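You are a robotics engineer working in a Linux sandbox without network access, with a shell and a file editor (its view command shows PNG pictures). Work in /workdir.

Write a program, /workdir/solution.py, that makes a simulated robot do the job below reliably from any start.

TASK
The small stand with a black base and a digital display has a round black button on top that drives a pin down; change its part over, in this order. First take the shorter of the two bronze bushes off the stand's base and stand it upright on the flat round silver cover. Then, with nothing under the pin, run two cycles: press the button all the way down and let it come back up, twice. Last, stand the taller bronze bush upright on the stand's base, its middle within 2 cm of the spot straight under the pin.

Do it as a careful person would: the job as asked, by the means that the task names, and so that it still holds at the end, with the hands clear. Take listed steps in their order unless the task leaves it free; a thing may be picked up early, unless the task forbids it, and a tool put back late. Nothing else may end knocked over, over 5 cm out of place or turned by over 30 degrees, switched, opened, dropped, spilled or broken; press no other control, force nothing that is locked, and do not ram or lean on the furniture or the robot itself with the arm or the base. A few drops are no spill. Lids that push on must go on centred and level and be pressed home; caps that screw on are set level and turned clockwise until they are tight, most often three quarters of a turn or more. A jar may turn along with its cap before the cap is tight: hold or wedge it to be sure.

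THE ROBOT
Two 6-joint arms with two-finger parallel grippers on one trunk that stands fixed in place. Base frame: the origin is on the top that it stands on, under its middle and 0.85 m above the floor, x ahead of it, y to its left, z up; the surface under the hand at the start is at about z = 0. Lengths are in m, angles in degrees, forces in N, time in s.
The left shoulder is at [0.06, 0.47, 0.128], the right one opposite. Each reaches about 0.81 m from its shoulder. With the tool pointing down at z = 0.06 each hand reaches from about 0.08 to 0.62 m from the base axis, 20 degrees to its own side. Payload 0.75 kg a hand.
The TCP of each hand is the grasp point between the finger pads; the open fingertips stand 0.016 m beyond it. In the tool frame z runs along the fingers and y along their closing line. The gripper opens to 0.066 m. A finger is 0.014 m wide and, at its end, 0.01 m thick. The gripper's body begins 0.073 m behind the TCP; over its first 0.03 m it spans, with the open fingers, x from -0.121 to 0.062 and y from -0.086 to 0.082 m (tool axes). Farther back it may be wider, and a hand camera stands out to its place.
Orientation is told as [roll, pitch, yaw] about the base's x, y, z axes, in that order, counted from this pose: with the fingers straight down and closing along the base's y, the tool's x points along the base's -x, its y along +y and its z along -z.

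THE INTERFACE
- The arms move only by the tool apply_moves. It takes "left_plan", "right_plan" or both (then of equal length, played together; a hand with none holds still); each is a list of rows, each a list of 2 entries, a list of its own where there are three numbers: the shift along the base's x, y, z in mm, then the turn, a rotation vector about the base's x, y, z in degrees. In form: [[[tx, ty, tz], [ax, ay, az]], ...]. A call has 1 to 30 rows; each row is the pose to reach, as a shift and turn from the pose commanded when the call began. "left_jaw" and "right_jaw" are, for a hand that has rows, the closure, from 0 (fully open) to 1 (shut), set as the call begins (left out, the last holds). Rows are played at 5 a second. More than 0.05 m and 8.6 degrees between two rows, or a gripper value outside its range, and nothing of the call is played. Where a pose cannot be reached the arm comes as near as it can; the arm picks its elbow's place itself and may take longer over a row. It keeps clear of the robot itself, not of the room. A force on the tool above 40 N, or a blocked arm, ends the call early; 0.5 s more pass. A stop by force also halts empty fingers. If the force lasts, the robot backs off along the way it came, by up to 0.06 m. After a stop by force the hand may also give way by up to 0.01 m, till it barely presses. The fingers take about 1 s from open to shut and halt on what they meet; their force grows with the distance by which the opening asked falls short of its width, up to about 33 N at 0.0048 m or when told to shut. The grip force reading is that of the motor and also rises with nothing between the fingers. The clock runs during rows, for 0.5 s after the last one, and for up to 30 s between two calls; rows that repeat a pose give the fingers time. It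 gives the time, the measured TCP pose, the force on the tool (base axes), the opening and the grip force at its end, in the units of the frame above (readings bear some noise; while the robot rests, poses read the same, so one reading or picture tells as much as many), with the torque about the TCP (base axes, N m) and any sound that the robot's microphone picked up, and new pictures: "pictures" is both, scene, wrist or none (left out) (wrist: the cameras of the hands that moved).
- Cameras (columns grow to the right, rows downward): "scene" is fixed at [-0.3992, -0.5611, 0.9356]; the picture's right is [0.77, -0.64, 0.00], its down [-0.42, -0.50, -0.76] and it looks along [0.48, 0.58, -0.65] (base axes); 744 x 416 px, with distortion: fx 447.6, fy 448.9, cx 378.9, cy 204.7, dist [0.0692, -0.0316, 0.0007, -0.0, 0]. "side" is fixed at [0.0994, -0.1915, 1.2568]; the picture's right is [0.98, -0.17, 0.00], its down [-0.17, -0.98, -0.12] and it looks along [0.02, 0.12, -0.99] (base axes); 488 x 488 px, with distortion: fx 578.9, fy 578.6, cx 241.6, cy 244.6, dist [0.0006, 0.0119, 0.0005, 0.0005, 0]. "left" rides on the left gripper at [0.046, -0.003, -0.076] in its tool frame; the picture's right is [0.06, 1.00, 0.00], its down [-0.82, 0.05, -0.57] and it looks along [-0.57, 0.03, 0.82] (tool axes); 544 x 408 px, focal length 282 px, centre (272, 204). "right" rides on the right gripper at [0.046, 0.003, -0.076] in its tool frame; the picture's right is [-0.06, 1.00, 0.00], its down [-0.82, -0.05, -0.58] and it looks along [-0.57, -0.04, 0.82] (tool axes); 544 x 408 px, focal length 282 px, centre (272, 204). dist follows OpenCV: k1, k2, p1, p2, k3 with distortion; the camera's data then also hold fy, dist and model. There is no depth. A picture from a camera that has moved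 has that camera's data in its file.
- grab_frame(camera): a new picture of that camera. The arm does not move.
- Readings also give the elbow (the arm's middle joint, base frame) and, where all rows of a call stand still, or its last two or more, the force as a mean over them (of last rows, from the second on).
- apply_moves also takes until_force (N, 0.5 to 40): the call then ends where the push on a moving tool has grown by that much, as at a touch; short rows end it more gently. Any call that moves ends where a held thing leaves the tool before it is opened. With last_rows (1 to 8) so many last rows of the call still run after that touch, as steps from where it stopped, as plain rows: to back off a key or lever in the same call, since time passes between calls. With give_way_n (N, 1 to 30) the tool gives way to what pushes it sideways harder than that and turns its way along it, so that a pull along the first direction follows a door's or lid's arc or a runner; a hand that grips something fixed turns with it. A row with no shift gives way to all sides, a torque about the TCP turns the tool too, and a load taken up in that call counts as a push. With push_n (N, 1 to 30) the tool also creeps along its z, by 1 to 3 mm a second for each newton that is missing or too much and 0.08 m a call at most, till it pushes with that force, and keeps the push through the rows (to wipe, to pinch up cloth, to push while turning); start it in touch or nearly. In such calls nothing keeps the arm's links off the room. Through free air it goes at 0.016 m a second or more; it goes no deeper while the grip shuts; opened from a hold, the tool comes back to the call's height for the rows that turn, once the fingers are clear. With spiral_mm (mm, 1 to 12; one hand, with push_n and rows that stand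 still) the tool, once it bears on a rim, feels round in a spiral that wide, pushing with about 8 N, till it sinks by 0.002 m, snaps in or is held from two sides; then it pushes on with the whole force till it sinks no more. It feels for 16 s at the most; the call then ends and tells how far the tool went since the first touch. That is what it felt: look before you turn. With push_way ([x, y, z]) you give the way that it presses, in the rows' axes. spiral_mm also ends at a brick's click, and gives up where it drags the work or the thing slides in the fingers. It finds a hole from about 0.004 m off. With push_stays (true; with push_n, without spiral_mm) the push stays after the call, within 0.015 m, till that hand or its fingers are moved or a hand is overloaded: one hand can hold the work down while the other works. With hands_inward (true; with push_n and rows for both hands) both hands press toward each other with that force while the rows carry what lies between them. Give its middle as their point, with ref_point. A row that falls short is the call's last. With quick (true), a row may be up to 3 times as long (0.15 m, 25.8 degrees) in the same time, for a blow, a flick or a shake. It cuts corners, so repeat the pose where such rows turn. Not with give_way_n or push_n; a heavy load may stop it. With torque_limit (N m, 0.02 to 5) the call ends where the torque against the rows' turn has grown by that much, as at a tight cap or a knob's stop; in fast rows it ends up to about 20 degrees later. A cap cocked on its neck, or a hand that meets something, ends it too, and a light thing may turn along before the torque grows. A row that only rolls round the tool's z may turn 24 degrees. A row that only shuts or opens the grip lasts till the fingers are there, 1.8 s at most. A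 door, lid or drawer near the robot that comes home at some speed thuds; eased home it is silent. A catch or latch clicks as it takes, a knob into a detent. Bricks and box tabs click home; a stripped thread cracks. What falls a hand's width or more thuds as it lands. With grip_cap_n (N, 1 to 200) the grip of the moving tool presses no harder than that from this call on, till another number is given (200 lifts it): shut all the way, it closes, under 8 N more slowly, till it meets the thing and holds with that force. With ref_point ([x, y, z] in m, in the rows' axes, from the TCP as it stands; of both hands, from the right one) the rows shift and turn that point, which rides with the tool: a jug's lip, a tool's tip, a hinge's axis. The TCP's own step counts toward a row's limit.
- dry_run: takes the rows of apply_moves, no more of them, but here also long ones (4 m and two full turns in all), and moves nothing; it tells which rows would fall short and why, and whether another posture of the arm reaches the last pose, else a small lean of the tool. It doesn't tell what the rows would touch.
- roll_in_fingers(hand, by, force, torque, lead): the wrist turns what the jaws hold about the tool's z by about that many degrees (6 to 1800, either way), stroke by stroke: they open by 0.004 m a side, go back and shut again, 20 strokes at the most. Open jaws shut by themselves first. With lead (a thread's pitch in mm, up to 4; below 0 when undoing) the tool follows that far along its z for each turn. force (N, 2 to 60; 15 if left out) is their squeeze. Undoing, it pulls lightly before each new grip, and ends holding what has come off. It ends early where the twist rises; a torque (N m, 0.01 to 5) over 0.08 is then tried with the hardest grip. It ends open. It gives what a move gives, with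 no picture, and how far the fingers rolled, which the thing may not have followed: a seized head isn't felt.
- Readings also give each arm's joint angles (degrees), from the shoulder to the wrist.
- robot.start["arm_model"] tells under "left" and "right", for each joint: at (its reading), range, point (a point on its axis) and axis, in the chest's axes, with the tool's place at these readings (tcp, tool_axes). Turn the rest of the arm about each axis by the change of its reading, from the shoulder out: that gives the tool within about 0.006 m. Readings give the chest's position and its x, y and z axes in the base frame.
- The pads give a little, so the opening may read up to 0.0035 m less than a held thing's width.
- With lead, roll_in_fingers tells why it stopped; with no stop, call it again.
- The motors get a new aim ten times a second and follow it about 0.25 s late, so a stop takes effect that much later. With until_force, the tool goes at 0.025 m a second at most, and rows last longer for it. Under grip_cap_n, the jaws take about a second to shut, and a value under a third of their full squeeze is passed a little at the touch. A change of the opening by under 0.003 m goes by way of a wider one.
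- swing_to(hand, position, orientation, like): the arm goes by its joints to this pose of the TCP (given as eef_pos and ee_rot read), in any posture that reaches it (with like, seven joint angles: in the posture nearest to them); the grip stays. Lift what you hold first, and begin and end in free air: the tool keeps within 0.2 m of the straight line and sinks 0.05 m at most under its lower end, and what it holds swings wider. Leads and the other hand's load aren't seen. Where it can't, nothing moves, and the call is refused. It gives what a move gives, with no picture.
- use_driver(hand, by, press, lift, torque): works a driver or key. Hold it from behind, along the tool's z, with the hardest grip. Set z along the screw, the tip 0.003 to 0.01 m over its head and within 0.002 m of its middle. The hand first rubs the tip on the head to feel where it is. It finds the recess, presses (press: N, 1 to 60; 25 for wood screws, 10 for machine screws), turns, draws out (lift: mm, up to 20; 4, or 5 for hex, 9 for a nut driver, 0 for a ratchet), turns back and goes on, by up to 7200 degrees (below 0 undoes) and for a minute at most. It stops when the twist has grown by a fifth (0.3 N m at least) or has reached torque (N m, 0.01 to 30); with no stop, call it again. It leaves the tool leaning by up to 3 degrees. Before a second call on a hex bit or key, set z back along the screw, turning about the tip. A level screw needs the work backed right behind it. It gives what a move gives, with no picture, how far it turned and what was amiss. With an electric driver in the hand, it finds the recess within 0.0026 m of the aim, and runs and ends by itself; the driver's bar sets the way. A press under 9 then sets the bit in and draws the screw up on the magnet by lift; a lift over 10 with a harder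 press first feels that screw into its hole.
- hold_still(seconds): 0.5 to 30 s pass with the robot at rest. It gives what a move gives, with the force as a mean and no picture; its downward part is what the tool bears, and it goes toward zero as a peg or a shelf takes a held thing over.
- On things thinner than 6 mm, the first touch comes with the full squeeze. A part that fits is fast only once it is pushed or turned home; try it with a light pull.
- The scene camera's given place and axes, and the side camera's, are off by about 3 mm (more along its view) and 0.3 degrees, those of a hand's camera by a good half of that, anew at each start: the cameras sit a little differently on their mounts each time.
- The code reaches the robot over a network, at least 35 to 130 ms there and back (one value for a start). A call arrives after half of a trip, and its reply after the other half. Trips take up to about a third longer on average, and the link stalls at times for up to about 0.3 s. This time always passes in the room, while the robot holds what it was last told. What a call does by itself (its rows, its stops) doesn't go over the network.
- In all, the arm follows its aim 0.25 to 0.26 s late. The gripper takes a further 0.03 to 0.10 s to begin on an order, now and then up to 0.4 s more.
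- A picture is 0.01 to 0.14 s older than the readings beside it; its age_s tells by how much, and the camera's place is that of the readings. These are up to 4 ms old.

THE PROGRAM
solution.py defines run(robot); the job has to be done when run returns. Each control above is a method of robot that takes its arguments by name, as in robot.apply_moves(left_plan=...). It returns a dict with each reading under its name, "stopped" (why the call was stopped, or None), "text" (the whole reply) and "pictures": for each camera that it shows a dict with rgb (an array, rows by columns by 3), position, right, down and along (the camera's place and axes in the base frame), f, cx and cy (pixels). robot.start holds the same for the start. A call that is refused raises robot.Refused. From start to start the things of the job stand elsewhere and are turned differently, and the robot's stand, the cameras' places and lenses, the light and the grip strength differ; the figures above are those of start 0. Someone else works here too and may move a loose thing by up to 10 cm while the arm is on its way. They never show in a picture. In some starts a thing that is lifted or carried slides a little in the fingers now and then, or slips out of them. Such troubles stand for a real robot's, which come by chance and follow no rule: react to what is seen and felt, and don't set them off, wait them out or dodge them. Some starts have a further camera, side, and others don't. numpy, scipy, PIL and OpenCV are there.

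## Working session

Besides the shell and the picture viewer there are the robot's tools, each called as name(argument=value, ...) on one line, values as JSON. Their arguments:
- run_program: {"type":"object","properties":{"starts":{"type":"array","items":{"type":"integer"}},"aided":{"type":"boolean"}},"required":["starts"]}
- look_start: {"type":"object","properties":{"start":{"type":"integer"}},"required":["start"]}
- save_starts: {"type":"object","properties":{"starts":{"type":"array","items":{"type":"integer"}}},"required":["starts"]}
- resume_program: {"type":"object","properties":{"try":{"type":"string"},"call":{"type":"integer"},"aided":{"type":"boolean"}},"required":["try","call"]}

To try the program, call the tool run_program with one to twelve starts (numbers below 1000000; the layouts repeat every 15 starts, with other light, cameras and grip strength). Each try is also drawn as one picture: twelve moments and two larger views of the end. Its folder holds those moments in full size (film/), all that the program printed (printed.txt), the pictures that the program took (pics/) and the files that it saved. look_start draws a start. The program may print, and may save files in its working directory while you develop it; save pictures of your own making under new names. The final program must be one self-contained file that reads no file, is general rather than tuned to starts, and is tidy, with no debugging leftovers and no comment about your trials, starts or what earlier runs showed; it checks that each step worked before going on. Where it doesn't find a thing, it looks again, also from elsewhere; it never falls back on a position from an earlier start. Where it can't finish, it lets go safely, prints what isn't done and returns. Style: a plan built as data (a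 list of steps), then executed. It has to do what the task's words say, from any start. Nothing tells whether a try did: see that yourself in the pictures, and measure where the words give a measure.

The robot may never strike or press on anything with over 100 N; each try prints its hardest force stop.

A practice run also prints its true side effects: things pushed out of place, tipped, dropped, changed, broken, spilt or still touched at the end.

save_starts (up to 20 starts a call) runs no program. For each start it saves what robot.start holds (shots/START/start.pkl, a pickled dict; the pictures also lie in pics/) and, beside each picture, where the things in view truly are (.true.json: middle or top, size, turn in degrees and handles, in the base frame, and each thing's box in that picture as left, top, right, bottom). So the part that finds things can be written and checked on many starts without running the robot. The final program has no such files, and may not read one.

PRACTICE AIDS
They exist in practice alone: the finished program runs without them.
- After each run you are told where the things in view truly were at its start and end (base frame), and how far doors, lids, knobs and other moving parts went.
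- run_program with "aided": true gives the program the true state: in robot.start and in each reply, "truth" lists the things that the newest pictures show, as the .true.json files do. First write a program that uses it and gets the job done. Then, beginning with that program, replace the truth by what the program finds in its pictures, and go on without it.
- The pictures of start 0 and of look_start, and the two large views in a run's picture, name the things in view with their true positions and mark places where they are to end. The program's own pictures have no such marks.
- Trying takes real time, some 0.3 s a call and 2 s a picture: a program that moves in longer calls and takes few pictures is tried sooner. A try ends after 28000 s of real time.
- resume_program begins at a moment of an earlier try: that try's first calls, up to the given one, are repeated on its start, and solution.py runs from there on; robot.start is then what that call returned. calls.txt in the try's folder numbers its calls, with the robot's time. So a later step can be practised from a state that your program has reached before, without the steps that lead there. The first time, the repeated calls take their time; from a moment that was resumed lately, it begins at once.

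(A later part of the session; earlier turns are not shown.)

```bash
cd /workdir; ls; ls tries 2>/dev/null | tail -12; wc -l src/*.py; cat build.sh; cat dev/sum.py
```

```text
__pycache__
build.sh
dev
pics
runs
shots
solution.py
src
src_v1
src_v2
src_v3
src_v4
start0
  260 src/a_geometry.py
  272 src/b_arm.py
  205 src/c_vision.py
  145 src/c_world.py
  195 src/d_planner.py
  492 src/e_job.py
 1569 total
#!/bin/sh
cd /workdir; cat src/a_geometry.py src/b_arm.py src/c_vision.py src/c_world.py src/d_planner.py src/e_job.py > solution.py
[ "$1" = log ] && cat dev/z_log.py >> solution.py
python3 -m py_compile solution.py && wc -l solution.py
# compact summary of run logs: sum.py prefix
import sys,glob,re
for d in sorted(glob.glob('runs/'+sys.argv[1]+'*')):
    out=[]; cur=None
    try: lines=open(d+'/log.txt').read().splitlines()
    except: continue
    best={}
    def flush():
        global best
        if best: out.append('['+cur+':'+' '.join('%s%.2f%s'%(k[:2],v[0],v[1]) for k,v in best.items())+']')
        best={}
    for l in lines:
        t=l.split()
        if t[0]=='pic': flush(); cur=t[1]
        elif t[0]=='fit' and t[2]=='W':
            sc=float(t[4]); m=re.search(r'ERR \[(.*)\]',l); e=''
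            if m and t[1]!='stand' and len(sys.argv)>2: e='(%s)'%','.join('%.0f'%float(x) for x in m.group(1).split())
            if float(t[6])>.2 and (t[1] not in best or sc>best[t[1]][0]): best[t[1]]=(sc,e)
        elif t[0] in('PICK','PUT','PRESS','RECOVER','INSPECT'): flush(); out.append('\n  '+(l[:90].replace('RECOVER <run_path>.Trouble:','!!') if t[0] in('RECOVER','INSPECT') else ' '.join(t[:4] if t[0]=='PICK' else t[:2] if t[0]=='PUT' else t[:1])+' h%s l%s'%tuple(l.strip('] ').split()[-2:])))
        elif t[0] in('lower','display','label'): flush(); out.append(t[0][:4]+t[-1])
        elif t[0]=='hold' and float(t[-3])>3: flush(); out.append('SLID'+t[-3])
        elif t[0]=='may_go' and t[1]=='False': flush(); out.append('NOGO')
    flush(); print(d[5:],' '.join(out).replace(' 0.',' .').replace('st0.','st.').replace('sh0.','sh.').replace('ta0.','ta.').replace('co0.','co.'))
```

```bash
cd /workdir; cat src/a_geometry.py src/b_arm.py
```

```text
"""Change the part over on the height gauge.

The fixed cameras find the stand, the cover and the two bushes. The hand comes
in leaning, so that it passes under the gauge's head, and its own camera
measures where it truly is before each grasp, press and release.
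Lengths are in metres and angles in degrees; a pose is a 4 x 4 matrix.
"""
import copy
import functools
import itertools
from collections import namedtuple

import cv2
import numpy as np
from scipy.spatial.transform import Rotation


class Trouble(Exception):
    """A step did not go as it should."""


# ------------------------------------------------------------------ geometry

def turn(axis, degrees):
    """Rotation matrices about a coordinate axis (0, 1 or 2)."""
    angle = np.radians(degrees)
    i, j = (axis + 1) % 3, (axis + 2) % 3
    matrix = np.zeros(np.shape(angle) + (3, 3))
    matrix[..., axis, axis] = 1
    matrix[..., i, i] = matrix[..., j, j] = np.cos(angle)
    matrix[..., j, i] = np.sin(angle)
    matrix[..., i, j] = -np.sin(angle)
    return matrix


def pose(position=(0, 0, 0), rotation=np.eye(3)):
    position = np.asarray(position, float)
    matrix = np.zeros(position.shape[:-1] + (4, 4))
    matrix[..., :3, :3], matrix[..., :3, 3], matrix[..., 3, 3] = rotation, position, 1
    return matrix


def nudge(steps):
    """The poses of shifts and turns [x, y, z, rotation vector]."""
    return pose(steps[..., :3], Rotation.from_rotvec(steps[..., 3:], degrees=True).as_matrix())


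def row_between(base, aim, last_turn=0):
    """The robot's row, in millimetres and degrees, that leads from one pose to another.

    Its turn goes the same way round as the last one.
    """
    rotation = Rotation.from_matrix(aim[:3, :3] @ base[:3, :3].T).as_rotvec(degrees=True)
    rotation = min(rotation, rotation - 360 * unit(rotation), key=lambda way: np.linalg.norm(way - last_turn))
    return [(1000 * (aim[:3, 3] - base[:3, 3])).tolist(), rotation.tolist()]


def carry(frame, points):
    """Points given in a frame, as seen from outside it."""
    return points @ np.swapaxes(frame[..., :3, :3], -1, -2) + frame[..., None, :3, 3]


def unit(vectors):
    return vectors / np.maximum(np.linalg.norm(vectors, axis=-1, keepdims=True), 1e-12)


def wrap(degrees):
    return (degrees + 180) % 360 - 180


def bearing(vector):
    """The heading of a vector."""
    return np.degrees(np.arctan2(vector[1], vector[0]))


def apart(first, second):
    """Distance over the bench between two poses."""
    return np.linalg.norm(first[:2, 3] - second[:2, 3])


def tilt(frame):
    """The angle between a frame's z axis and the vertical."""
    return np.degrees(np.arccos(min(abs(frame[2, 2]), 1)))


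def standing(frame):
    return tilt(frame) < 45


def hand_pose(ways):
    """Poses of waypoints [x, y, z, heading, lean]; lean 0 is fingers down, 90 level."""
    ways = np.asarray(ways, float)
    return pose(ways[..., :3], turn(2, ways[..., 3]) @ turn(1, 180 - ways[..., 4]))


def waypoint(hand):
    """The waypoint nearest to a hand's pose."""
    heading = wrap(bearing(hand[:3, 1]) - 90)
    fingers = turn(2, -heading) @ hand[:3, 2]
    return np.r_[hand[:3, 3], heading, np.degrees(np.arctan2(fingers[0], -fingers[2]))]


def shifted(way, back=0.0, up=0.0, lean=0.0):
    """Waypoints drawn back against their heading, raised and leant further."""
    x, y, z, heading, leaning = np.moveaxis(way, -1, 0)
    angle = np.radians(heading)
    return np.stack([x - back * np.cos(angle), y - back * np.sin(angle), z + up, heading, leaning + lean], -1)


def withdrawn(way, distance):
    """Waypoints drawn back along the fingers."""
    lean = np.radians(way[..., 4])
    return shifted(way, distance * np.sin(lean), distance * np.cos(lean))


def densify(ways, step=0.02, degrees=5.0):
    """The waypoints with others between them, no more than a step apart."""
    dense = [ways[0]]
    for start, end in zip(ways, ways[1:]):
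        shift, swing = (np.linalg.norm(part, axis=-1).max() for part in np.split(end - start, [3], -1))
        dense.extend(np.linspace(start, end, int(np.ceil(max(shift / step, swing / degrees, 1))) + 1)[1:])
    return np.array(dense)


def joint_path(postures):
    """The postures with others between them, a few degrees apart."""
    dense = [postures[0]]
    for start, end in zip(postures, postures[1:]):
        change = np.abs(end - start)
        dense.extend(np.linspace(start, end, int(max(change.sum() / 6, change[:3].sum() / 3)) + 2)[1:])
    return np.array(dense)


class Estimate:
    """Six small errors that are learnt as the job goes on, with a square root of their covariance."""

    def __init__(self, doubts):
        self.value, self.root = np.zeros(6), np.diag(doubts)

    def loosen(self, doubts):
        self.root = np.linalg.cholesky(self.root @ self.root.T + np.diag(doubts) ** 2)

    def learn(self, step, narrowing):
        self.value, self.root = self.value + self.root @ step, self.root @ narrowing


class Solid(namedtuple("Solid", "frame half round margin")):
    """A box or a cylinder about its frame's z, and the room to leave around it."""

    def moved(self, frame):
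        return self._replace(frame=frame @ self.frame)

    def local(self, points):
        return (points - self.frame[:3, 3]) @ self.frame[:3, :3]

    def distance(self, points):
        local = np.tensordot(self.frame[:3, :3], points, (0, -1))
        x, y, z = (np.abs(row - middle) for row, middle in zip(local, self.frame[:3, 3] @ self.frame[:3, :3]))
        spans = (np.sqrt(x * x + y * y), z) if self.round else (x, y, z)
        beyond = [span - half for span, half in zip(spans, self.half[-len(spans):])]
        return np.sqrt(sum(np.maximum(gap, 0) ** 2 for gap in beyond)) + np.minimum(np.maximum.reduce(beyond), 0)

    def hides(self, eye, points):
        """Which of the points lie behind this solid, as seen from the eye."""
        eye = self.local(eye)
        rays = self.local(points) - eye + 1e-12
        ends = np.sort([(side * self.half - eye) / rays for side in (-1, 1)], axis=0)
        enter, leave = ends[0].max(-1), ends[1].min(-1)
        if self.round:
            square = (rays[..., :2] ** 2).sum(-1)
            middle = -(rays[..., :2] @ eye[:2]) / square
            chord = middle ** 2 - (eye[:2] @ eye[:2] - self.half[0] ** 2) / square
            reach = np.sign(chord) * np.sqrt(np.abs(chord))
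            enter, leave = np.maximum(enter, middle - reach), np.minimum(leave, middle + reach)
        return (np.minimum(leave, 1) - np.maximum(enter, 0)) * np.linalg.norm(rays, axis=-1) > 0.003

    def silhouette(self, eye, spacing):
        """Points of the outline that the eye sees, with directions along it and out of it."""
        eye, axes, half = self.local(eye), np.eye(3), self.half
        lines, found = [], [np.zeros((0, 9))]
        if self.round:
            facing = bearing(eye)
            spread = np.degrees(np.arccos(half[0] / max(np.hypot(*eye[:2]), half[0])))
            lines = [(out, 2) for out in turn(2, [facing - spread, facing + spread])[..., 0]]
            rim = turn(2, np.arange(0, 360, np.degrees(spacing / half[0])))
            for end in (-1, 1):
                arc = rim[(rim[..., 0] @ eye > half[0]) != (end * eye[2] > half[2])]
                out = arc[..., 0] + end * axes[2]
                found.append(np.c_[half * out, arc[..., 1], out])
        else:
            for axis, a, b in itertools.product(range(3), (-1, 1), (-1, 1)):
                i, j = (axis + 1) % 3, (axis + 2) % 3
                if (a * eye[i] > half[i]) != (b * eye[j] > half[j]):
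                    lines.append((a * axes[i] + b * axes[j], axis))
        for out, axis in lines:
            count = int(2 * half[axis] / spacing)
            steps = spacing * (np.arange(count) - (count - 1) / 2)[:, None]
            found.append(np.c_[half * out + steps * axes[axis], np.tile([*axes[axis], *out], (count, 1))])
        points, along, out = (part @ self.frame[:3, :3].T for part in np.hsplit(np.vstack(found), 3))
        return points + self.frame[:3, 3], along, out


def box(x, y, z, margin=0.025):
    spans = np.array([x, y, z], float)
    return Solid(pose(spans.mean(1)), np.abs(spans[:, 1] - spans[:, 0]) / 2, False, margin)


def post(x, y, z, radius, margin=0.025):
    return box((x - radius, x + radius), (y - radius, y + radius), z, margin)._replace(round=True)


def rod(start, end, radius, margin=0.025):
    start, end = np.asarray(start, float), np.asarray(end, float)
    along = unit(end - start)
    across = unit(np.cross(along, np.eye(3)[np.argmin(np.abs(along))]))
    frame = pose((start + end) / 2, np.stack([across, np.cross(along, across), along], 1))
    return Solid(frame, np.array([radius, radius, np.linalg.norm(end - start) / 2]), True, margin)


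# -------------------------------------------------------------------- shapes

BUSH_RADIUS, BUSH_HEIGHT = 0.0195, {"short": 0.032, "tall": 0.05}
COVER_RADIUS, COVER_TOP = 0.07, 0.012
BASE_TOP, BUTTON_TOP, STROKE = 0.045, 0.309, 0.07

# A thing is a list of parts. The outline of each part with a weight is sought by its tone.
Part = namedtuple("Part", "name solid tone weight", defaults=(0, 0))
LIGHT, DARK, BRONZE, SILVER, GREEN = range(5)
BASE = box((-0.066, 0.162), (-0.0786, 0.0786), (0, BASE_TOP), 0.014)
DISPLAY = box((-0.0187, -0.0173), (-0.0333, 0.0333), (0.178, 0.204), 0.018)
SHAPES = {
    # The stand counts from the bench under its pin; x runs from the display to the column.
    "stand": [Part("base", BASE, DARK, 1),
              Part("column", post(0.124, 0, (BASE_TOP, 0.285), 0.014, 0.018)),
              Part("bracket", box((0.017, 0.14), (-0.018, 0.018), (0.177, 0.205), 0.018)),
              Part("head", box((-0.0173, 0.017), (-0.0385, 0.0385), (0.1625, 0.2225), 0.018), DARK, 0.5),
              Part("display", DISPLAY, LIGHT, 3),
              Part("foot", post(0, 0, (0.116, 0.122), 0.022, 0.01), LIGHT, 0.5),
              Part("pin", post(0, 0, (0.122, 0.297), 0.004, 0.018)),
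              Part("button", post(0, 0, (0.297, BUTTON_TOP), 0.0135, 0.018), DARK, 1)],
    "cover": [Part("cover", post(0, 0, (0, COVER_TOP), COVER_RADIUS, 0.014)),
              Part("face", post(0, 0, (COVER_TOP, COVER_TOP), COVER_RADIUS - 0.001), SILVER, 1)],
    # A bush counts from its middle; the chamfer at its foot does not show.
    **{name: [Part(name, post(0, 0, (0.0015 - height / 2, height / 2), BUSH_RADIUS, 0.02), BRONZE, 1),
              *(Part("bore", post(0, 0, (end, end), 0.013), DARK, 0.7) for end in (-height / 2, height / 2))]
       for name, height in BUSH_HEIGHT.items()},
}
GREEN_BUTTON = [Part("green button", post(0, 0, (0.062, 0.071), 0.012), GREEN, 1)]
# The control box, its buttons and switches, and the conveyor with its rings count from that button.
GEAR = [box((x, 1), (y, 1), (0, top), margin) for x, y, top, margin in
        ((-0.034, -0.036, 0.061, 0.018), (-0.013, -0.013, 0.072, 0.03), (0.1, -0.02, 0.088, 0.03),
         (0.28, -0.02, 0.108, 0.03), (-0.005, 0.056, 0.105, 0.025), (0.036, 0.17, 0.21, 0.025),
         (0.07, 0.115, 0.21, 0.025), (0.12, 0.09, 0.21, 0.025))]
BENCH = box((-1, 1), (-1.5, 1.5), (-1, 0), 0.01)
# The robot's own camera mast stands at the origin, and so tells how a camera truly sits.
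MAST = [Part("foot", post(0, 0, (0, 0.033), 0.053, 0.02), DARK, 1),
        Part("plate", box((-0.036, 0.036), (-0.036, 0.036), (0.043, 0.058), 0.02), DARK, 1),
        Part("collar", post(0, 0, (0.058, 0.085), 0.03)),
        Part("pole", rod((0, 0, 0.09), (-0.16, 0, 0.58), 0.017)),
        Part("camera", box((-0.18, -0.05), (-0.08, 0.08), (0.58, 0.76)))]


# ---------------------------------------------------------------------- arms

OPEN = 0.066


@functools.lru_cache
def hand_spheres(opening):
    """Spheres [x, y, z, radius] in the tool frame that fill the gripper and wrist."""
    spheres = [(0.051, 0, -0.085, 0.011), (0.028, 0, -0.092, 0.008), (0, 0, -0.12, 0.031),
               (0, 0, -0.16, 0.034), (0, 0, -0.2, 0.036), (-0.028, 0, -0.097, 0.012), (-0.05, 0, -0.125, 0.014)]
    for across in (-0.016, 0, 0.016):
        spheres += [(x, across, z, 0.007) for x, z in
                    ((-0.102, -0.1), (-0.113, -0.117), (-0.085, -0.108), (-0.094, -0.125), (-0.075, -0.128))]
    for side in (-1, 1):
        spheres += [(0, side * (opening / 2 + 0.004), 0.011, 0.005)]
        for edge in (-1, 1):
            spheres += [(edge * x, side * (opening / 2 + y), z, radius) for x, y, z, radius in
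                        ((0.004, 0.005, -0.005, 0.006), (0.009, 0.01, -0.023, 0.008),
                         (0.016, 0.017, -0.046, 0.011), (0.01, 0.017, -0.066, 0.011))]
            spheres += [(edge * 0.01, side * y, -0.086, 0.013) for y in (0.011, 0.031, 0.051, 0.071)]
    return np.array(spheres)


def finger_corners(opening):
    """For each finger, points in the tool frame whose hull holds what the hand's camera sees of it."""
    corners = np.array([(0.006, -0.001, 0.018), (-0.005, -0.001, 0.018), (-0.03, -0.001, -0.06),
                        (0.016, 0.03, -0.02), (0.022, 0.08, -0.04), (-0.03, 0.1, -0.06)]) + [0, opening / 2, 0]
    return corners, corners * [1, -1, 1]


class Arm:
    """One arm: its kinematics and its moves."""

    FINGERS_DOWN = np.diag([-1.0, 1.0, -1.0])
    # Postures, as joint angles of the right arm. The wrist bends one way at rest and the
    # other way when it is ready for low work.
    REST = np.array([[0, -35, 80, 0, 100, 0], [0, -25, 80, 0, 100, 0]])
    READY = np.array([[101, -28, 112, 106, -83, -98], [96, -18, 97, 118, -83, -106],
                      [110, -20, 108, 116, -100, -87]])
    LOOKOUTS = np.array([[85, -22, 88, 0, 120, 0], [55, -28, 88, 0, 118, 0]])
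    # By about so much each joint may truly stand off its reading, and that may change in a small move.
    OFFSET = np.array([1.4, 0.8, 0.8, 2.5, 2.3, 3.0])
    DRIFT = np.array([0.15, 0.2, 0.2, 0.25, 0.25, 0.3])

    def __init__(self, robot, side):
        self.robot, self.side, self.reading = robot, side, robot.start
        model = robot.start["arm_model"][side]
        points = np.array(model["point"])
        upper, fore = points[3] - points[1], points[5] - points[3]
        self.shoulder = points[1] + robot.start["chest position"]
        self.lengths = [np.linalg.norm(v) for v in (upper, fore, model["tcp"] - points[5])]
        self.crook = np.degrees(np.arctan2(upper[0], upper[2])) - model["at"][1]
        self.mirror = np.sign(model["axis"][0][2]) ** np.array([1, 0, 0, 1, 0, 1])
        self.limits = np.delete(model["range"], 2, 0)
        self.aimed, self.moving = self.joints(), np.zeros(6)
        self.bend, self.parked = 1, True
        self.offsets, self.measured_at = Estimate(self.OFFSET), self.joints()

    def read(self, name):
        return self.reading[f"{self.side}_{name}"]

    def joints(self):
        return np.delete(self.read("joint angles"), 2) * self.mirror

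    def read_pose(self):
        rotation = Rotation.from_euler("xyz", self.read("ee_rot"), degrees=True).as_matrix()
        return pose(self.read("eef_pos"), rotation @ self.FINGERS_DOWN)

    def pose(self, offsets=None):
        """Where the hand truly is, by these offsets of the joints or by the ones learnt so far."""
        joints, offsets = self.joints(), self.offsets.value if offsets is None else offsets
        return self.read_pose() @ np.linalg.inv(self.forward(joints)[2]) @ self.forward(joints + offsets)[2]

    def drift(self):
        """Trust the learnt offsets the less, the farther the arm has moved since they were measured."""
        moved, self.measured_at = np.linalg.norm(self.joints() - self.measured_at), self.joints()
        self.offsets.loosen(self.DRIFT * min(1 + moved / 40, 3))

    def holds(self):
        return min(BUSH_HEIGHT.values()) - 0.006 < self.read("opening") < max(BUSH_HEIGHT.values()) + 0.004

    def imagined(self, bend):
        """This arm for planning, as it would begin with its wrist bent this way."""
        if bend == self.bend and not self.parked:
            return self
        arm = copy.copy(self)
        arm.bend = bend
        arm.aimed = arm.hub()
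        return arm

    def hub(self):
        """The high posture at which work with the wrist bent this way begins and ends."""
        return (self.REST if self.bend > 0 else self.READY)[0] * self.mirror

    def way(self, joints=None):
        """The waypoint of these joint angles, or the one that the hand is aimed at."""
        return waypoint(self.forward((self.aimed if joints is None else joints) + self.offsets.value)[2])

    def forward(self, joints):
        """The elbow, the wrist and the tool's pose at these joint angles."""
        q = np.moveaxis(joints, -1, 0)
        swivel = turn(2, q[0])
        forearm = swivel @ turn(1, q[1] + q[2])
        tool = forearm @ turn(2, q[3]) @ turn(1, q[4]) @ turn(2, q[5])
        elbow = self.shoulder + self.lengths[0] * (swivel @ turn(1, q[1] + self.crook))[..., 2]
        wrist = elbow + self.lengths[1] * forearm[..., 2]
        return elbow, wrist, pose(wrist + self.lengths[2] * tool[..., 2], tool)

    def inverse(self, poses):
        """Joint angles for tool poses; not a number where they are out of reach."""
        upper, fore, tool = self.lengths
        x, y, z = np.moveaxis(poses[..., :3, 3] - tool * poses[..., :3, 2] - self.shoulder, -1, 0)
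        span = np.sqrt(x * x + y * y + z * z)
        span = np.where((span > 0.05) & (span < upper + fore - 0.002), span, np.nan)
        swivel, slope = np.degrees([np.arctan2(y, x), np.arctan2(np.hypot(x, y), z)])
        raised, dropped = [np.degrees(np.arccos((a * a + span * span - b * b) / (2 * a * span)))
                           for a, b in ((upper, fore), (fore, upper))]
        forearm = turn(2, swivel) @ turn(1, slope + dropped)
        wrist = self.bend * np.swapaxes(forearm, -1, -2) @ poses[..., :3, :3]
        angles = np.degrees([np.arctan2(wrist[..., 1, 2], wrist[..., 0, 2]),
                             self.bend * np.arccos(np.clip(self.bend * wrist[..., 2, 2], -1, 1)),
                             np.arctan2(wrist[..., 2, 1], -wrist[..., 2, 0])])
        return np.stack([swivel, slope - raised - self.crook, raised + dropped + self.crook, *angles], -1)

    def solve(self, ways):
        return self.inverse(hand_pose(ways)) - self.offsets.value

    def ease(self, joints):
        """1 or more where a path keeps well off the arm's limits, 0 or less where it fails."""
        play = np.minimum(joints - self.limits[:, 0], self.limits[:, 1] - joints).min(-1)
        bent_wrist, bent_elbow = np.abs(joints[..., 4]), joints[..., 2] - self.crook
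        slopes = np.radians([joints[..., 1] + self.crook, joints[..., 1] + joints[..., 2]])
        outward = self.lengths[0] * np.sin(slopes[0]) + self.lengths[1] * np.sin(slopes[1])
        ease = np.min([play / 15, (bent_wrist - 6) / 20, (bent_elbow - 15) / 30, outward / 0.06], (0, 1))
        jumps = np.abs(np.diff(joints, axis=0)).max((0, -1), initial=0) > 40
        return np.where(np.isnan(ease) | jumps, -1.0, ease)

    def spheres(self, joints, opening, load=None):
        """Centres and radii of spheres that fill the arm, and a load given in the tool frame."""
        elbow, wrist, tool = self.forward(joints + self.offsets.value)
        hand = hand_spheres(opening) if load is None else np.vstack([hand_spheres(opening), load])
        links = [elbow + share * (wrist - elbow) for share in np.linspace(0, 0.88, 8)]
        links += [elbow + share * (self.shoulder - elbow) for share in (0.2, 0.4, 0.6)]
        radii = np.r_[hand[:, 3], [0.05] * 7, 0.04, [0.035] * 3]
        return np.concatenate([carry(tool, hand[:, :3]), np.stack(links, -2)], -2), radii

    def commanded(self, joints, moving):
        """The pose to command so that the soft joints come to rest at these angles.

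        Each joint sags under the weight it bears, and trails by its friction.
        """
        elbow, wrist, tool = self.forward(joints)
        weight = tool[:3, 3] - 0.1 * tool[:3, 2]
        swivel = turn(2, joints[0])
        forearm = swivel @ turn(1, joints[1] + joints[2]) @ turn(2, joints[3])
        lever = [-np.cross(axis, weight - point)[2] for axis, point in
                 ((swivel[:, 1], self.shoulder), (forearm[:, 2], wrist), (forearm[:, 1], wrist))]
        sag = np.array([0, 2.7 * lever[0], 0.3, 4 * lever[1], 3 * lever[2], 0])
        lag = np.array([0.22, 0.35 + 1.5 * abs(lever[0]), 0.45, 0.22, 0.22, 0.22])
        return self.forward(joints - sag + lag * moving)[2]

    def course(self, path):
        """Pairs of joint angles and the way each joint last moved, a row apart at most, along a path."""
        course, last = [np.array([self.aimed, self.moving])], self.aimed
        for joints in path:
            changed = np.abs(joints - last) > 0.15
            state = np.array([joints, np.where(changed, np.sign(joints - last), course[-1][1])])
            last = np.where(changed, joints, last)
            shift, swing = np.linalg.norm(row_between(self.commanded(*course[-1]), self.commanded(*state)), axis=1)
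            course.extend(np.linspace(course[-1], state, int(max(shift / 45, swing / 8)) + 2)[1:])
        return np.array(course[1:])

    def rows(self, course):
        base, rows = self.commanded(self.aimed, self.moving), []
        for state in course:
            rows.append(row_between(base, self.commanded(*state), rows[-1][1] if rows else 0))
        return rows

    def through(self, ways, step):
        """Waypoints a step apart, from where the hand is aimed through the given ones."""
        start = self.way()
        start[3] = ways[0][3] + wrap(start[3] - ways[0][3])
        return densify([start, *ways], step, min(4.5, 300 * step))

    def may_follow(self, path):
        """Whether the robot's own check lets the arm follow a path of joint angles."""
        course = self.course(path)
        rows = self.rows(course[np.unique(np.linspace(0, len(course) - 1, 30).astype(int))])
        try:
            return "short" not in self.robot.dry_run(**{f"{self.side}_plan": rows})["text"]
        except self.robot.Refused:
            return False

    def send(self, rows, **options):
        self.reading = self.robot.apply_moves(**{f"{self.side}_plan": rows}, **options)
        if self.reading["stopped"]:
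            self.take_stock()
            self.moving = np.zeros(6)
            raise Trouble(f"the {self.side} hand was {self.reading['stopped']}")

    def take_stock(self):
        """Count the next move from where the arm has got to."""
        self.aimed = self.inverse(self.read_pose())

    def follow(self, path):
        course = self.course(path)
        for part in np.array_split(course, int(np.ceil(len(course) / 22))):
            rows = self.rows(part)
            self.aimed, self.moving = part[-1]
            self.send(rows + rows[-1:])

    def go(self, *ways, step=0.02, touching=False):
        """Move through the waypoints; returns by how much the hand is off the last one."""
        path = self.solve(self.through(ways, step))
        if np.isnan(path).any() or np.abs(np.diff([self.aimed, *path], axis=0)).max() > 60:
            raise Trouble(f"the {self.side} hand cannot reach that far")
        self.follow(np.vstack([joint_path([self.aimed, path[0]])[1:-1], path[1:]]))
        miss = self.pose()[:3, 3] - ways[-1][:3]
        if not touching:
            self.take_stock()
        return miss

    def creep(self, way):
        """Go to a waypoint in steps too short to build up force, and settle there unless the hand touches."""
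        force = np.array(self.read("ft_force"))
        for step in self.through([way], 0.01)[1:]:
            miss = np.linalg.norm(self.go(step, step=0.01))
            if miss > 0.006:
                miss = np.linalg.norm(self.go(step))
            if miss > 0.006:
                raise Trouble(f"something is in the way of the {self.side} hand")
        for _ in range(2):
            if miss > 0.002 and np.linalg.norm(self.read("ft_force") - force) < 18:
                miss = np.linalg.norm(self.go(way))

    def lower(self, way, firmness):
        """Go down until something bears the hand; returns how far above the waypoint that is.

        The hand is borne once it trails its aim by the firmness more than it did on the way.
        """
        lags = []
        for depth in np.arange(-0.004, 0.024, 0.003):
            lags.append(self.go(shifted(way, 0, -depth), step=0.008, touching=True)[2])
            if lags[-1] - min(lags) > firmness:
                break
        there = self.inverse(self.read_pose())
        easing, self.aimed = self.rows([(there, self.moving)]), there
        self.send(easing)
        return lags[-1] - depth

    def set_jaws(self, opening):
        if abs(self.read("opening") - opening) > 0.003:
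            self.send([[[0, 0, 0], [0, 0, 0]]] * 7, **{f"{self.side}_jaw": 1 - opening / OPEN})

    def swing(self, postures):
        """Go by the joints to the first of these postures that the robot accepts."""
        for joints in postures * self.mirror:
            aim = self.forward(joints)[2]
            angles = Rotation.from_matrix(aim[:3, :3] @ self.FINGERS_DOWN).as_euler("xyz", degrees=True)
            try:
                self.reading = self.robot.swing_to(
                    hand=self.side, position=aim[:3, 3].tolist(), orientation=angles.tolist(),
                    like=np.insert(joints * self.mirror, 2, 0).tolist())
            except self.robot.Refused:
                continue
            self.bend, self.moving = int(np.sign(self.joints()[4])), np.sign(joints - self.aimed)
            self.take_stock()
            if not self.reading["stopped"] and np.abs(self.joints() - joints).max() < 10:
                return
        raise Trouble(f"the {self.side} arm did not finish its swing")
```

```bash
cd /workdir; cat src/c_vision.py src/c_world.py
```

```text
# -------------------------------------------------------------------- vision

def ramp(values, low, high):
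    return np.clip((values - low) / (high - low), 0, 1)


def tones(rgb):
    """Maps of how light, dark, bronze, silver and green each pixel is; a clear edge steps by 1."""
    rgb = cv2.GaussianBlur(rgb.astype(np.float32), (0, 0), 0.7)
    light = rgb.mean(2)
    tint = -np.diff(np.log(rgb + 8), axis=2)                  # red over green, green over blue
    pale = (light >= np.percentile(light[light < 245], 75)) & (light < 245)
    red, yellow = np.moveaxis(tint - np.median(tint[pale], 0), 2, 0)
    hue = red / np.maximum(yellow, 0.05)
    bronze = ramp(yellow, 0.15, 0.6) * ramp(hue, 0.16, 0.27) * ramp(hue, 1.3, 0.9)
    # Close it across the glare of a rim, and give it back the pixel that blur takes off its edge.
    bronze = cv2.erode(cv2.dilate(bronze, np.ones((7, 7))), np.ones((5, 5)))
    silver = np.clip(cv2.GaussianBlur(red - yellow, (0, 0), 1), -0.1, 0.12) * ramp(light, 40, 80)
    green = ramp(-red, 0.15, 0.7) * ramp(yellow, 0, 0.15)
    return np.float32([light / 40, -light / 40, bronze / 0.45, silver / 0.022, green / 0.45])


GRAIN = 0.00025      # the size of a pixel where a bush's side is unrolled


def lettering(name):
    """The label on a bush's side, which gives its height."""
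    words = []
    for word, size in ((f"{1000 * BUSH_HEIGHT[name]:.0f}", (30, 19)), ("mm", (46, 14))):
        ink = cv2.putText(np.zeros((120, 260), np.uint8), word, (20, 95), cv2.FONT_HERSHEY_SIMPLEX, 3, 255, 9)
        x, y, width, height = cv2.boundingRect(ink)
        ink = cv2.resize(ink[y:y + height, x:x + width], size, interpolation=cv2.INTER_AREA)
        words.append(np.pad(ink, ((23 - size[1], 4), (5, 5))))
    return cv2.GaussianBlur(np.float32(np.hstack(words)), (0, 0), 1)


class View:
    """A picture, its camera, and the pixels that the arms leave free.

    The camera is that of the arm given as its carrier, and then its errors are the offsets of that
    arm's joints; or it is a fixed one, and they are its own shift and turn.
    """

    def __init__(self, picture, errors, carrier=None):
        axes = np.transpose([picture[name] for name in ("right", "down", "along")])
        self.given, self.errors, self.carrier = pose(picture["position"], axes), errors, carrier
        self.frame = self.camera(errors.value)
        self.focal = np.float32([picture["f"], picture.get("fy", picture["f"])])
        self.centre = np.float32([picture["cx"], picture["cy"]])
        self.distortion = np.float32(picture.get("dist", np.zeros(5)))
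        self.tones = tones(picture["rgb"])
        self.free = np.ones(self.tones.shape[1:], np.uint8)
        if carrier:
            for finger in finger_corners(carrier.read("opening")):
                corners = np.int32(self.pixels(carry(carrier.pose(), finger)))
                cv2.fillConvexPoly(self.free, cv2.convexHull(corners), 0)

    def camera(self, errors):
        """The camera's true frame, given its errors."""
        if self.carrier:
            return self.carrier.pose(errors) @ np.linalg.inv(self.carrier.read_pose()) @ self.given
        return self.given @ nudge(errors)

    def learn(self, sighting):
        self.errors.learn(sighting.step, sighting.narrowing)
        self.frame = self.camera(self.errors.value)

    def blot_out(self, centres, radii):
        depths = (centres - self.frame[:3, 3]) @ self.frame[:3, 2]
        for pixel, radius, depth in zip(self.pixels(centres), radii, depths):
            if depth > 0.1 and np.abs(pixel).max() < 2000:
                size = int(self.focal[0] * (radius + 0.006) / depth)
                cv2.circle(self.free, (int(pixel[0]), int(pixel[1])), size, 0, -1)

    def project(self, local):
        """The pixels of points that are given in the camera's frame."""
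        depth = np.maximum(local[..., 2], 1e-3)
        x, y = local[..., 0] / depth, local[..., 1] / depth
        k1, k2, _, _, k3 = self.distortion
        square = np.minimum(x * x + y * y, 1.3)
        swell = 1 + square * (k1 + square * (k2 + square * k3))
        return np.stack([x * swell, y * swell], -1) * self.focal + self.centre

    def pixels(self, points, camera=None):
        return self.project(carry(np.linalg.inv(self.frame if camera is None else camera), points))

    def bronze_rays(self):
        """The directions in which the camera sees patches of bronze."""
        mask = (self.tones[BRONZE] > 1) * self.free
        _, _, stats, centres = cv2.connectedComponentsWithStats(mask)
        rays = []
        for centre in centres[1:][stats[1:, cv2.CC_STAT_AREA] >= 15]:
            flat = cv2.undistortPoints((centre - self.centre)[None, None] / self.focal, np.eye(3), self.distortion)
            rays.append(self.frame[:3, :3] @ np.r_[flat.ravel(), 1])
        return rays

    def shows(self, pixels):
        height, width = self.free.shape
        x, y = np.moveaxis(np.int32(np.clip(pixels, 0, 9999)), -1, 0)
        inside = (x > 1) & (x < width - 2) & (y > 1) & (y < height - 2)
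        return inside & (self.free[y * inside, x * inside] > 0)

    def sample(self, pixels, tone):
        height, width = self.free.shape
        x, y = np.moveaxis(np.float32(pixels), -1, 0)
        return cv2.remap(self.tones.reshape(-1, width), np.clip(x, 0, width - 1),
                         np.clip(y, 0, height - 1) + tone * height, cv2.INTER_LINEAR)

    def label_sense(self, name, frame):
        """1 if a bush's label reads with the frame's z up, -1 if it is upside down, 0 if it does not show."""
        around = np.arange(-90, 90, np.degrees(GRAIN / BUSH_RADIUS))
        side = turn(2, bearing(np.linalg.inv(frame) @ self.frame[:, 3]) + around)[..., 0]
        pixels = self.pixels(carry(frame, BUSH_RADIUS * side + np.arange(28, -28, -1)[:, None, None] * [0, 0, GRAIN]))
        light = self.sample(pixels, LIGHT)
        metal = np.maximum(cv2.morphologyEx(light, cv2.MORPH_CLOSE, np.ones((25, 1))), 0.1)
        ink = np.float32((1 - light / metal) * self.shows(pixels) * (np.abs(around) < 66))
        upright, inverted = (cv2.matchTemplate(ink, letters, cv2.TM_CCOEFF_NORMED).max()
                             for letters in (lettering(name), cv2.flip(lettering(name), -1)))
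        return np.sign(upright - inverted) * (max(upright, inverted) > 0.6 and abs(upright - inverted) > 0.15)

    def outline(self, parts, frame, blockers, camera, spacing):
        """A thing's outline: points in its frame, outward directions in the picture, tones, weights.

        Also the weight that the outline would have with nothing in the way.
        """
        eye, solids = camera[:3, 3], [part.solid.moved(frame) for part in parts]
        found = [np.zeros((0, 11))]
        for part, solid in zip(parts, solids):
            edge_on = not solid.half.all() and abs(unit(solid.local(eye))[2]) < 0.15
            if part.weight and not edge_on:
                step = spacing * np.linalg.norm(solid.frame[:3, 3] - eye) / self.focal[0]
                points, along, out = solid.silhouette(eye, min(step, 0.4 * max(solid.half), 0.012))
                rows = np.c_[points, along, out, np.tile([part.tone, part.weight], (len(points), 1))]
                for other in solids:
                    if other is not solid:
                        rows = rows[~other.hides(eye, rows[:, :3])]
                found.append(rows)
        rows = np.vstack(found)
        whole = rows[:, -1].sum()
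        for other in blockers:
            rows = rows[~other.hides(eye, rows[:, :3])]
        points, along, out, tone, weight = np.hsplit(rows, [3, 6, 9, 10])
        pixels, ahead, beside = (self.pixels(points + 1e-4 * way, camera) for way in (0, along, out))
        across = unit(ahead - pixels)[:, ::-1] * [1, -1]
        across *= np.sign((across * (beside - pixels)).sum(1, keepdims=True))
        points = carry(np.linalg.inv(frame), points)
        return *map(np.float32, (points, across, tone[:, 0], weight[:, 0])), whole


# score: how clearly the outline shows, up to 1; seen: the share of it that is in sight;
# frame: the thing's pose; step, narrowing: what that tells about the errors of the view
Sighting = namedtuple("Sighting", "score seen frame step narrowing")
EDGE_ERROR = 0.6     # pixels


def fit(view, parts, frame, doubt, looseness=0.0, blockers=(), count=1500, blur=8):
    """Fit a thing's pose, and the errors of the view, to the edges in that view.

    The doubt tells how far the thing may be shifted and turned, the looseness by how many times
    their own doubt the errors may change. Random poses are scored, and the best of them bred
    again against ever sharper edges.
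    """
    free, random = np.r_[doubt, [looseness] * 6] > 0, np.random.default_rng(0)

    def poses(states):
        things = nudge(states[:, :6] * doubt)
        things = pose(frame[:3, 3] + things[:, :3, 3], things[:, :3, :3] @ frame[:3, :3])
        steps = looseness * states[:None if looseness else 1, 6:]
        return things, view.camera(view.errors.value + steps @ view.errors.root.T)

    def judge(states, gap):
        """For each state the contrast along the outline, the weight in sight, and where the edges lie."""
        things, cameras = poses(states)
        points, outward, tone, weight, whole = view.outline(parts, things[0], blockers, cameras[0], max(5, 1.5 * gap))
        if not len(points):
            return np.zeros(len(states)), np.zeros(len(states)), np.zeros((len(states), 0)), 1
        pixels = view.project(carry(np.float32(np.linalg.inv(cameras) @ things), points))
        weight = weight * view.shows(pixels)
        contrast = view.sample(pixels - gap * outward, tone) - view.sample(pixels + gap * outward, tone)
        edges = (pixels * outward).sum(2)[:, weight[0] > 0]
        return (weight * np.tanh(contrast)).sum(1), weight.sum(1), edges, whole

    def stiffness(state, gap):
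        """The mean square of the pixels by which the edges move as the state changes."""
        edges = judge(state + np.vstack([np.zeros(12), 0.01 * np.eye(12)]), gap)[2]
        slopes = (edges[1:] - edges[0]) / 0.01
        return slopes @ slopes.T / (edges.shape[1] + 1)

    states = np.vstack([np.zeros(12), random.normal(size=(4 * count, 12)) * free])
    for gap in np.geomspace(blur, 1.2, 7):
        total, seen, _, _ = judge(states, gap)
        merit = total / (np.percentile(seen, 75) + 2) - 0.004 * (states ** 2).sum(1)
        best = states[np.argsort(-merit)[:int(count * gap / blur / 10)]]
        spread = np.linalg.inv(stiffness(best[0], gap) / (0.35 * gap) ** 2 + 60 / gap * np.eye(12))
        noise = random.multivariate_normal(np.zeros(12), spread, count) * free
        states = np.vstack([best, best[np.arange(count) % len(best)] + noise])
    state = np.median(best, 0)
    (total,), (seen,), _, whole = judge(state[None], 2.0)
    # In directions that the edges tell little about, keep to what was known before.
    remaining = np.linalg.inv(np.eye(12) + stiffness(state, 2.0) / EDGE_ERROR ** 2)
    state = state - remaining @ state
    narrowing = looseness * np.linalg.cholesky(remaining[6:, 6:]) if looseness else np.eye(6)
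    return Sighting(total / (seen + 2), seen / whole, poses(state[None])[0][0], looseness * state[6:], narrowing)


# --------------------------------------------------------------------- world

FIXED_CAMERA_DOUBT = np.array([0.003, 0.003, 0.005, 0.3, 0.3, 0.3])
EXACT = np.zeros(6)
END_FOR_END = pose(rotation=turn(0, 180))
CLEAR = {"stand": 0.45, "cover": 0.55, "short": 0.4, "tall": 0.4}    # least scores of a sighting


def level_doubt(shift, spin=0.0):
    return np.array([shift, shift, 0, 0, 0, spin])


def weight_of(sighting):
    return sighting.score * sighting.seen ** 0.5


class World:
    """Where the things of the job are, as far as the cameras have told."""

    def __init__(self):
        self.places = {}
        self.lost = set(SHAPES)
        self.unread = set()      # bushes that fell over, till their label tells which end is the top
        self.neighbours = []

    def solids(self, without=()):
        """All that an arm has to keep clear of."""
        things = [part.solid.moved(frame) for name, frame in self.places.items() for part in SHAPES[name]
                  if name not in without and part.name not in without and part.solid.half.all()]
        return [part.solid for part in MAST] + things

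    def support(self, point):
        """The height of the surface under a point."""
        for name, height in (("stand", BASE_TOP), ("cover", COVER_TOP)):
            if name in self.places:
                if SHAPES[name][0].solid.moved(self.places[name]).distance(np.r_[point[:2], 0.005]) < 0:
                    return height
        return 0.0

    def rested(self, name, point, axis=None):
        """The pose of a bush at rest under a point: upright, or lying with its axis at this heading."""
        if axis is None:
            return pose([*point[:2], self.support(point) + BUSH_HEIGHT[name] / 2])
        return pose([*point[:2], self.support(point) + BUSH_RADIUS], turn(2, axis) @ turn(1, 90))

    def note(self, name, frame):
        """Note a thing's pose. A bush looks alike from both ends, so its top is the end that it was."""
        alike = frame[:3, 2] @ self.places.get(name, frame)[:3, 2]
        if abs(alike) < 0.5:
            self.unread.add(name)
        self.places[name] = frame @ END_FOR_END if alike < 0 else frame
        self.lost.discard(name)

    def read_label(self, name, view):
        sense = name in self.unread and view.label_sense(name, self.places[name])
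        if sense:
            self.unread.remove(name)
        if sense < 0:
            self.places[name] = self.places[name] @ END_FOR_END

    def note_fall(self, name, frame):
        """Note that a bush has slipped out of the fingers in this pose."""
        self.places[name] = self.rested(name, frame[:3, 3])
        self.lost.add(name)
        if frame[2, 2] < 0.7:
            self.unread.add(name)

    def guesses(self, name, view):
        """The points at which a bush would be if it were one of the bronze patches of a view."""
        eye, points = view.frame[:3, 3], []
        others = [self.places[other][:3, 3] for other in BUSH_HEIGHT
                  if other != name and other in self.places and other not in self.lost]
        for ray in unit(np.reshape(view.bronze_rays(), (-1, 3))):
            if ray[2] < -0.1 and all(np.linalg.norm(np.cross(ray, other - eye)) > 0.03 for other in others):
                for level in (0.0, COVER_TOP, BASE_TOP):
                    point = eye + ray * (level + BUSH_HEIGHT[name] / 2 - eye[2]) / ray[2]
                    if self.support(point) == level and -0.15 < point[0] < 0.55 and abs(point[1]) < 0.55:
                        points.append(point)
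        if name not in self.places:      # at first the shorter bush is the one on the stand
            points = [point for point in points if (point[2] > BASE_TOP) == (name == "short")]
        return points

    def search(self, name, view, blockers):
        """Fits of a thing anywhere in a view."""
        def refine(frame, shift, spin):
            if view.carrier:
                return fit(view, SHAPES[name], frame, level_doubt(2.5 * shift, spin), 1, blockers, 800, 10)
            return fit(view, SHAPES[name], frame, level_doubt(shift, spin), 0, blockers, 200, 3)

        if name in BUSH_HEIGHT:
            fits = []
            for point in self.guesses(name, view):
                fits.append(refine(self.rested(name, point), 0.008, 0))
                if name in self.places and fits[-1].score < 0.75:
                    fits += [refine(self.rested(name, point, axis), 0.008, 15) for axis in range(0, 180, 45)]
            return fits
        middle, doubt = ((0.35, [0.06, 0.2, 0, 0, 0, 12]) if name == "stand" else (0.12, [0.11, 0.22, 0, 0, 0, 0]))
        wide = fit(view, SHAPES[name], pose((middle, 0, 0)), doubt, count=4000)
        if view.carrier and name in self.places:
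            wide = fit(view, SHAPES[name], self.places[name], level_doubt(0.05), 1, blockers, 4000, 14)
        return [refine(wide.frame, 0.004, doubt[5] / 8)]

    def locate(self, name, views):
        """Look for a thing where it was, then anywhere; returns whether it was seen.

        If its place is out of sight, it is taken to have stayed there.
        """
        if name != "stand" and "stand" not in self.places:
            return False
        place, blockers, fits = self.places.get(name), self.solids([name, *self.lost]), []
        if name not in self.lost:
            fits = [fit(view, SHAPES[name], place, level_doubt(0.005), 0, blockers, 150, 3) for view in views]
            best = max(fits, key=weight_of)
            if best.score > 0.65 and best.seen > 0.6 and apart(best.frame, place) > 0.008:
                self.places[name] = best.frame
            if any(f.score >= CLEAR[name] and f.seen >= 0.3 for f in fits):
                return True
        hidden = fits and max(f.seen for f in fits) < 0.7
        if hidden and name == "stand":
            return False
        found = [f for view in views for f in self.search(name, view, blockers)
                 if f.score >= CLEAR[name] and f.seen >= 0.3
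                 and (place is None or apart(f.frame, place) < (0.15 if hidden else 0.35))]
        if found:
            best = max(found, key=weight_of).frame
            middle = np.mean([f.frame[:2, 3] for f in found if apart(f.frame, best) < 0.015], 0)
            self.note(name, pose([*middle, best[2, 3]], best[:3, :3]))
        elif not hidden:
            self.lost.add(name)
        return bool(found)

    def note_neighbours(self, views):
        """Keep out of the strips beside the stand, where the bench's other gear is.

        The green button of the control box tells how near that is; without it, it is taken to
        touch the stand.
        """
        x, y = self.places["stand"][:2, 3]
        fits = [fit(view, GREEN_BUTTON, pose((x - 0.125, y + 0.25, 0)), [0.025, 0.1, 0, 0, 0, 0], count=3000, blur=3)
                for view in views]
        buttons = [f.frame[:3, 3] for f in fits if f.score > 0.6 and f.frame[1, 3] > y + 0.1]
        button = pose(min(buttons, key=lambda point: point[1], default=(x - 0.125, y + 0.115, 0)))
        self.neighbours = [solid.moved(button) for solid in GEAR] + [box((x - 0.15, 1), (-1, y - 0.2), (0, 0.062))]
```

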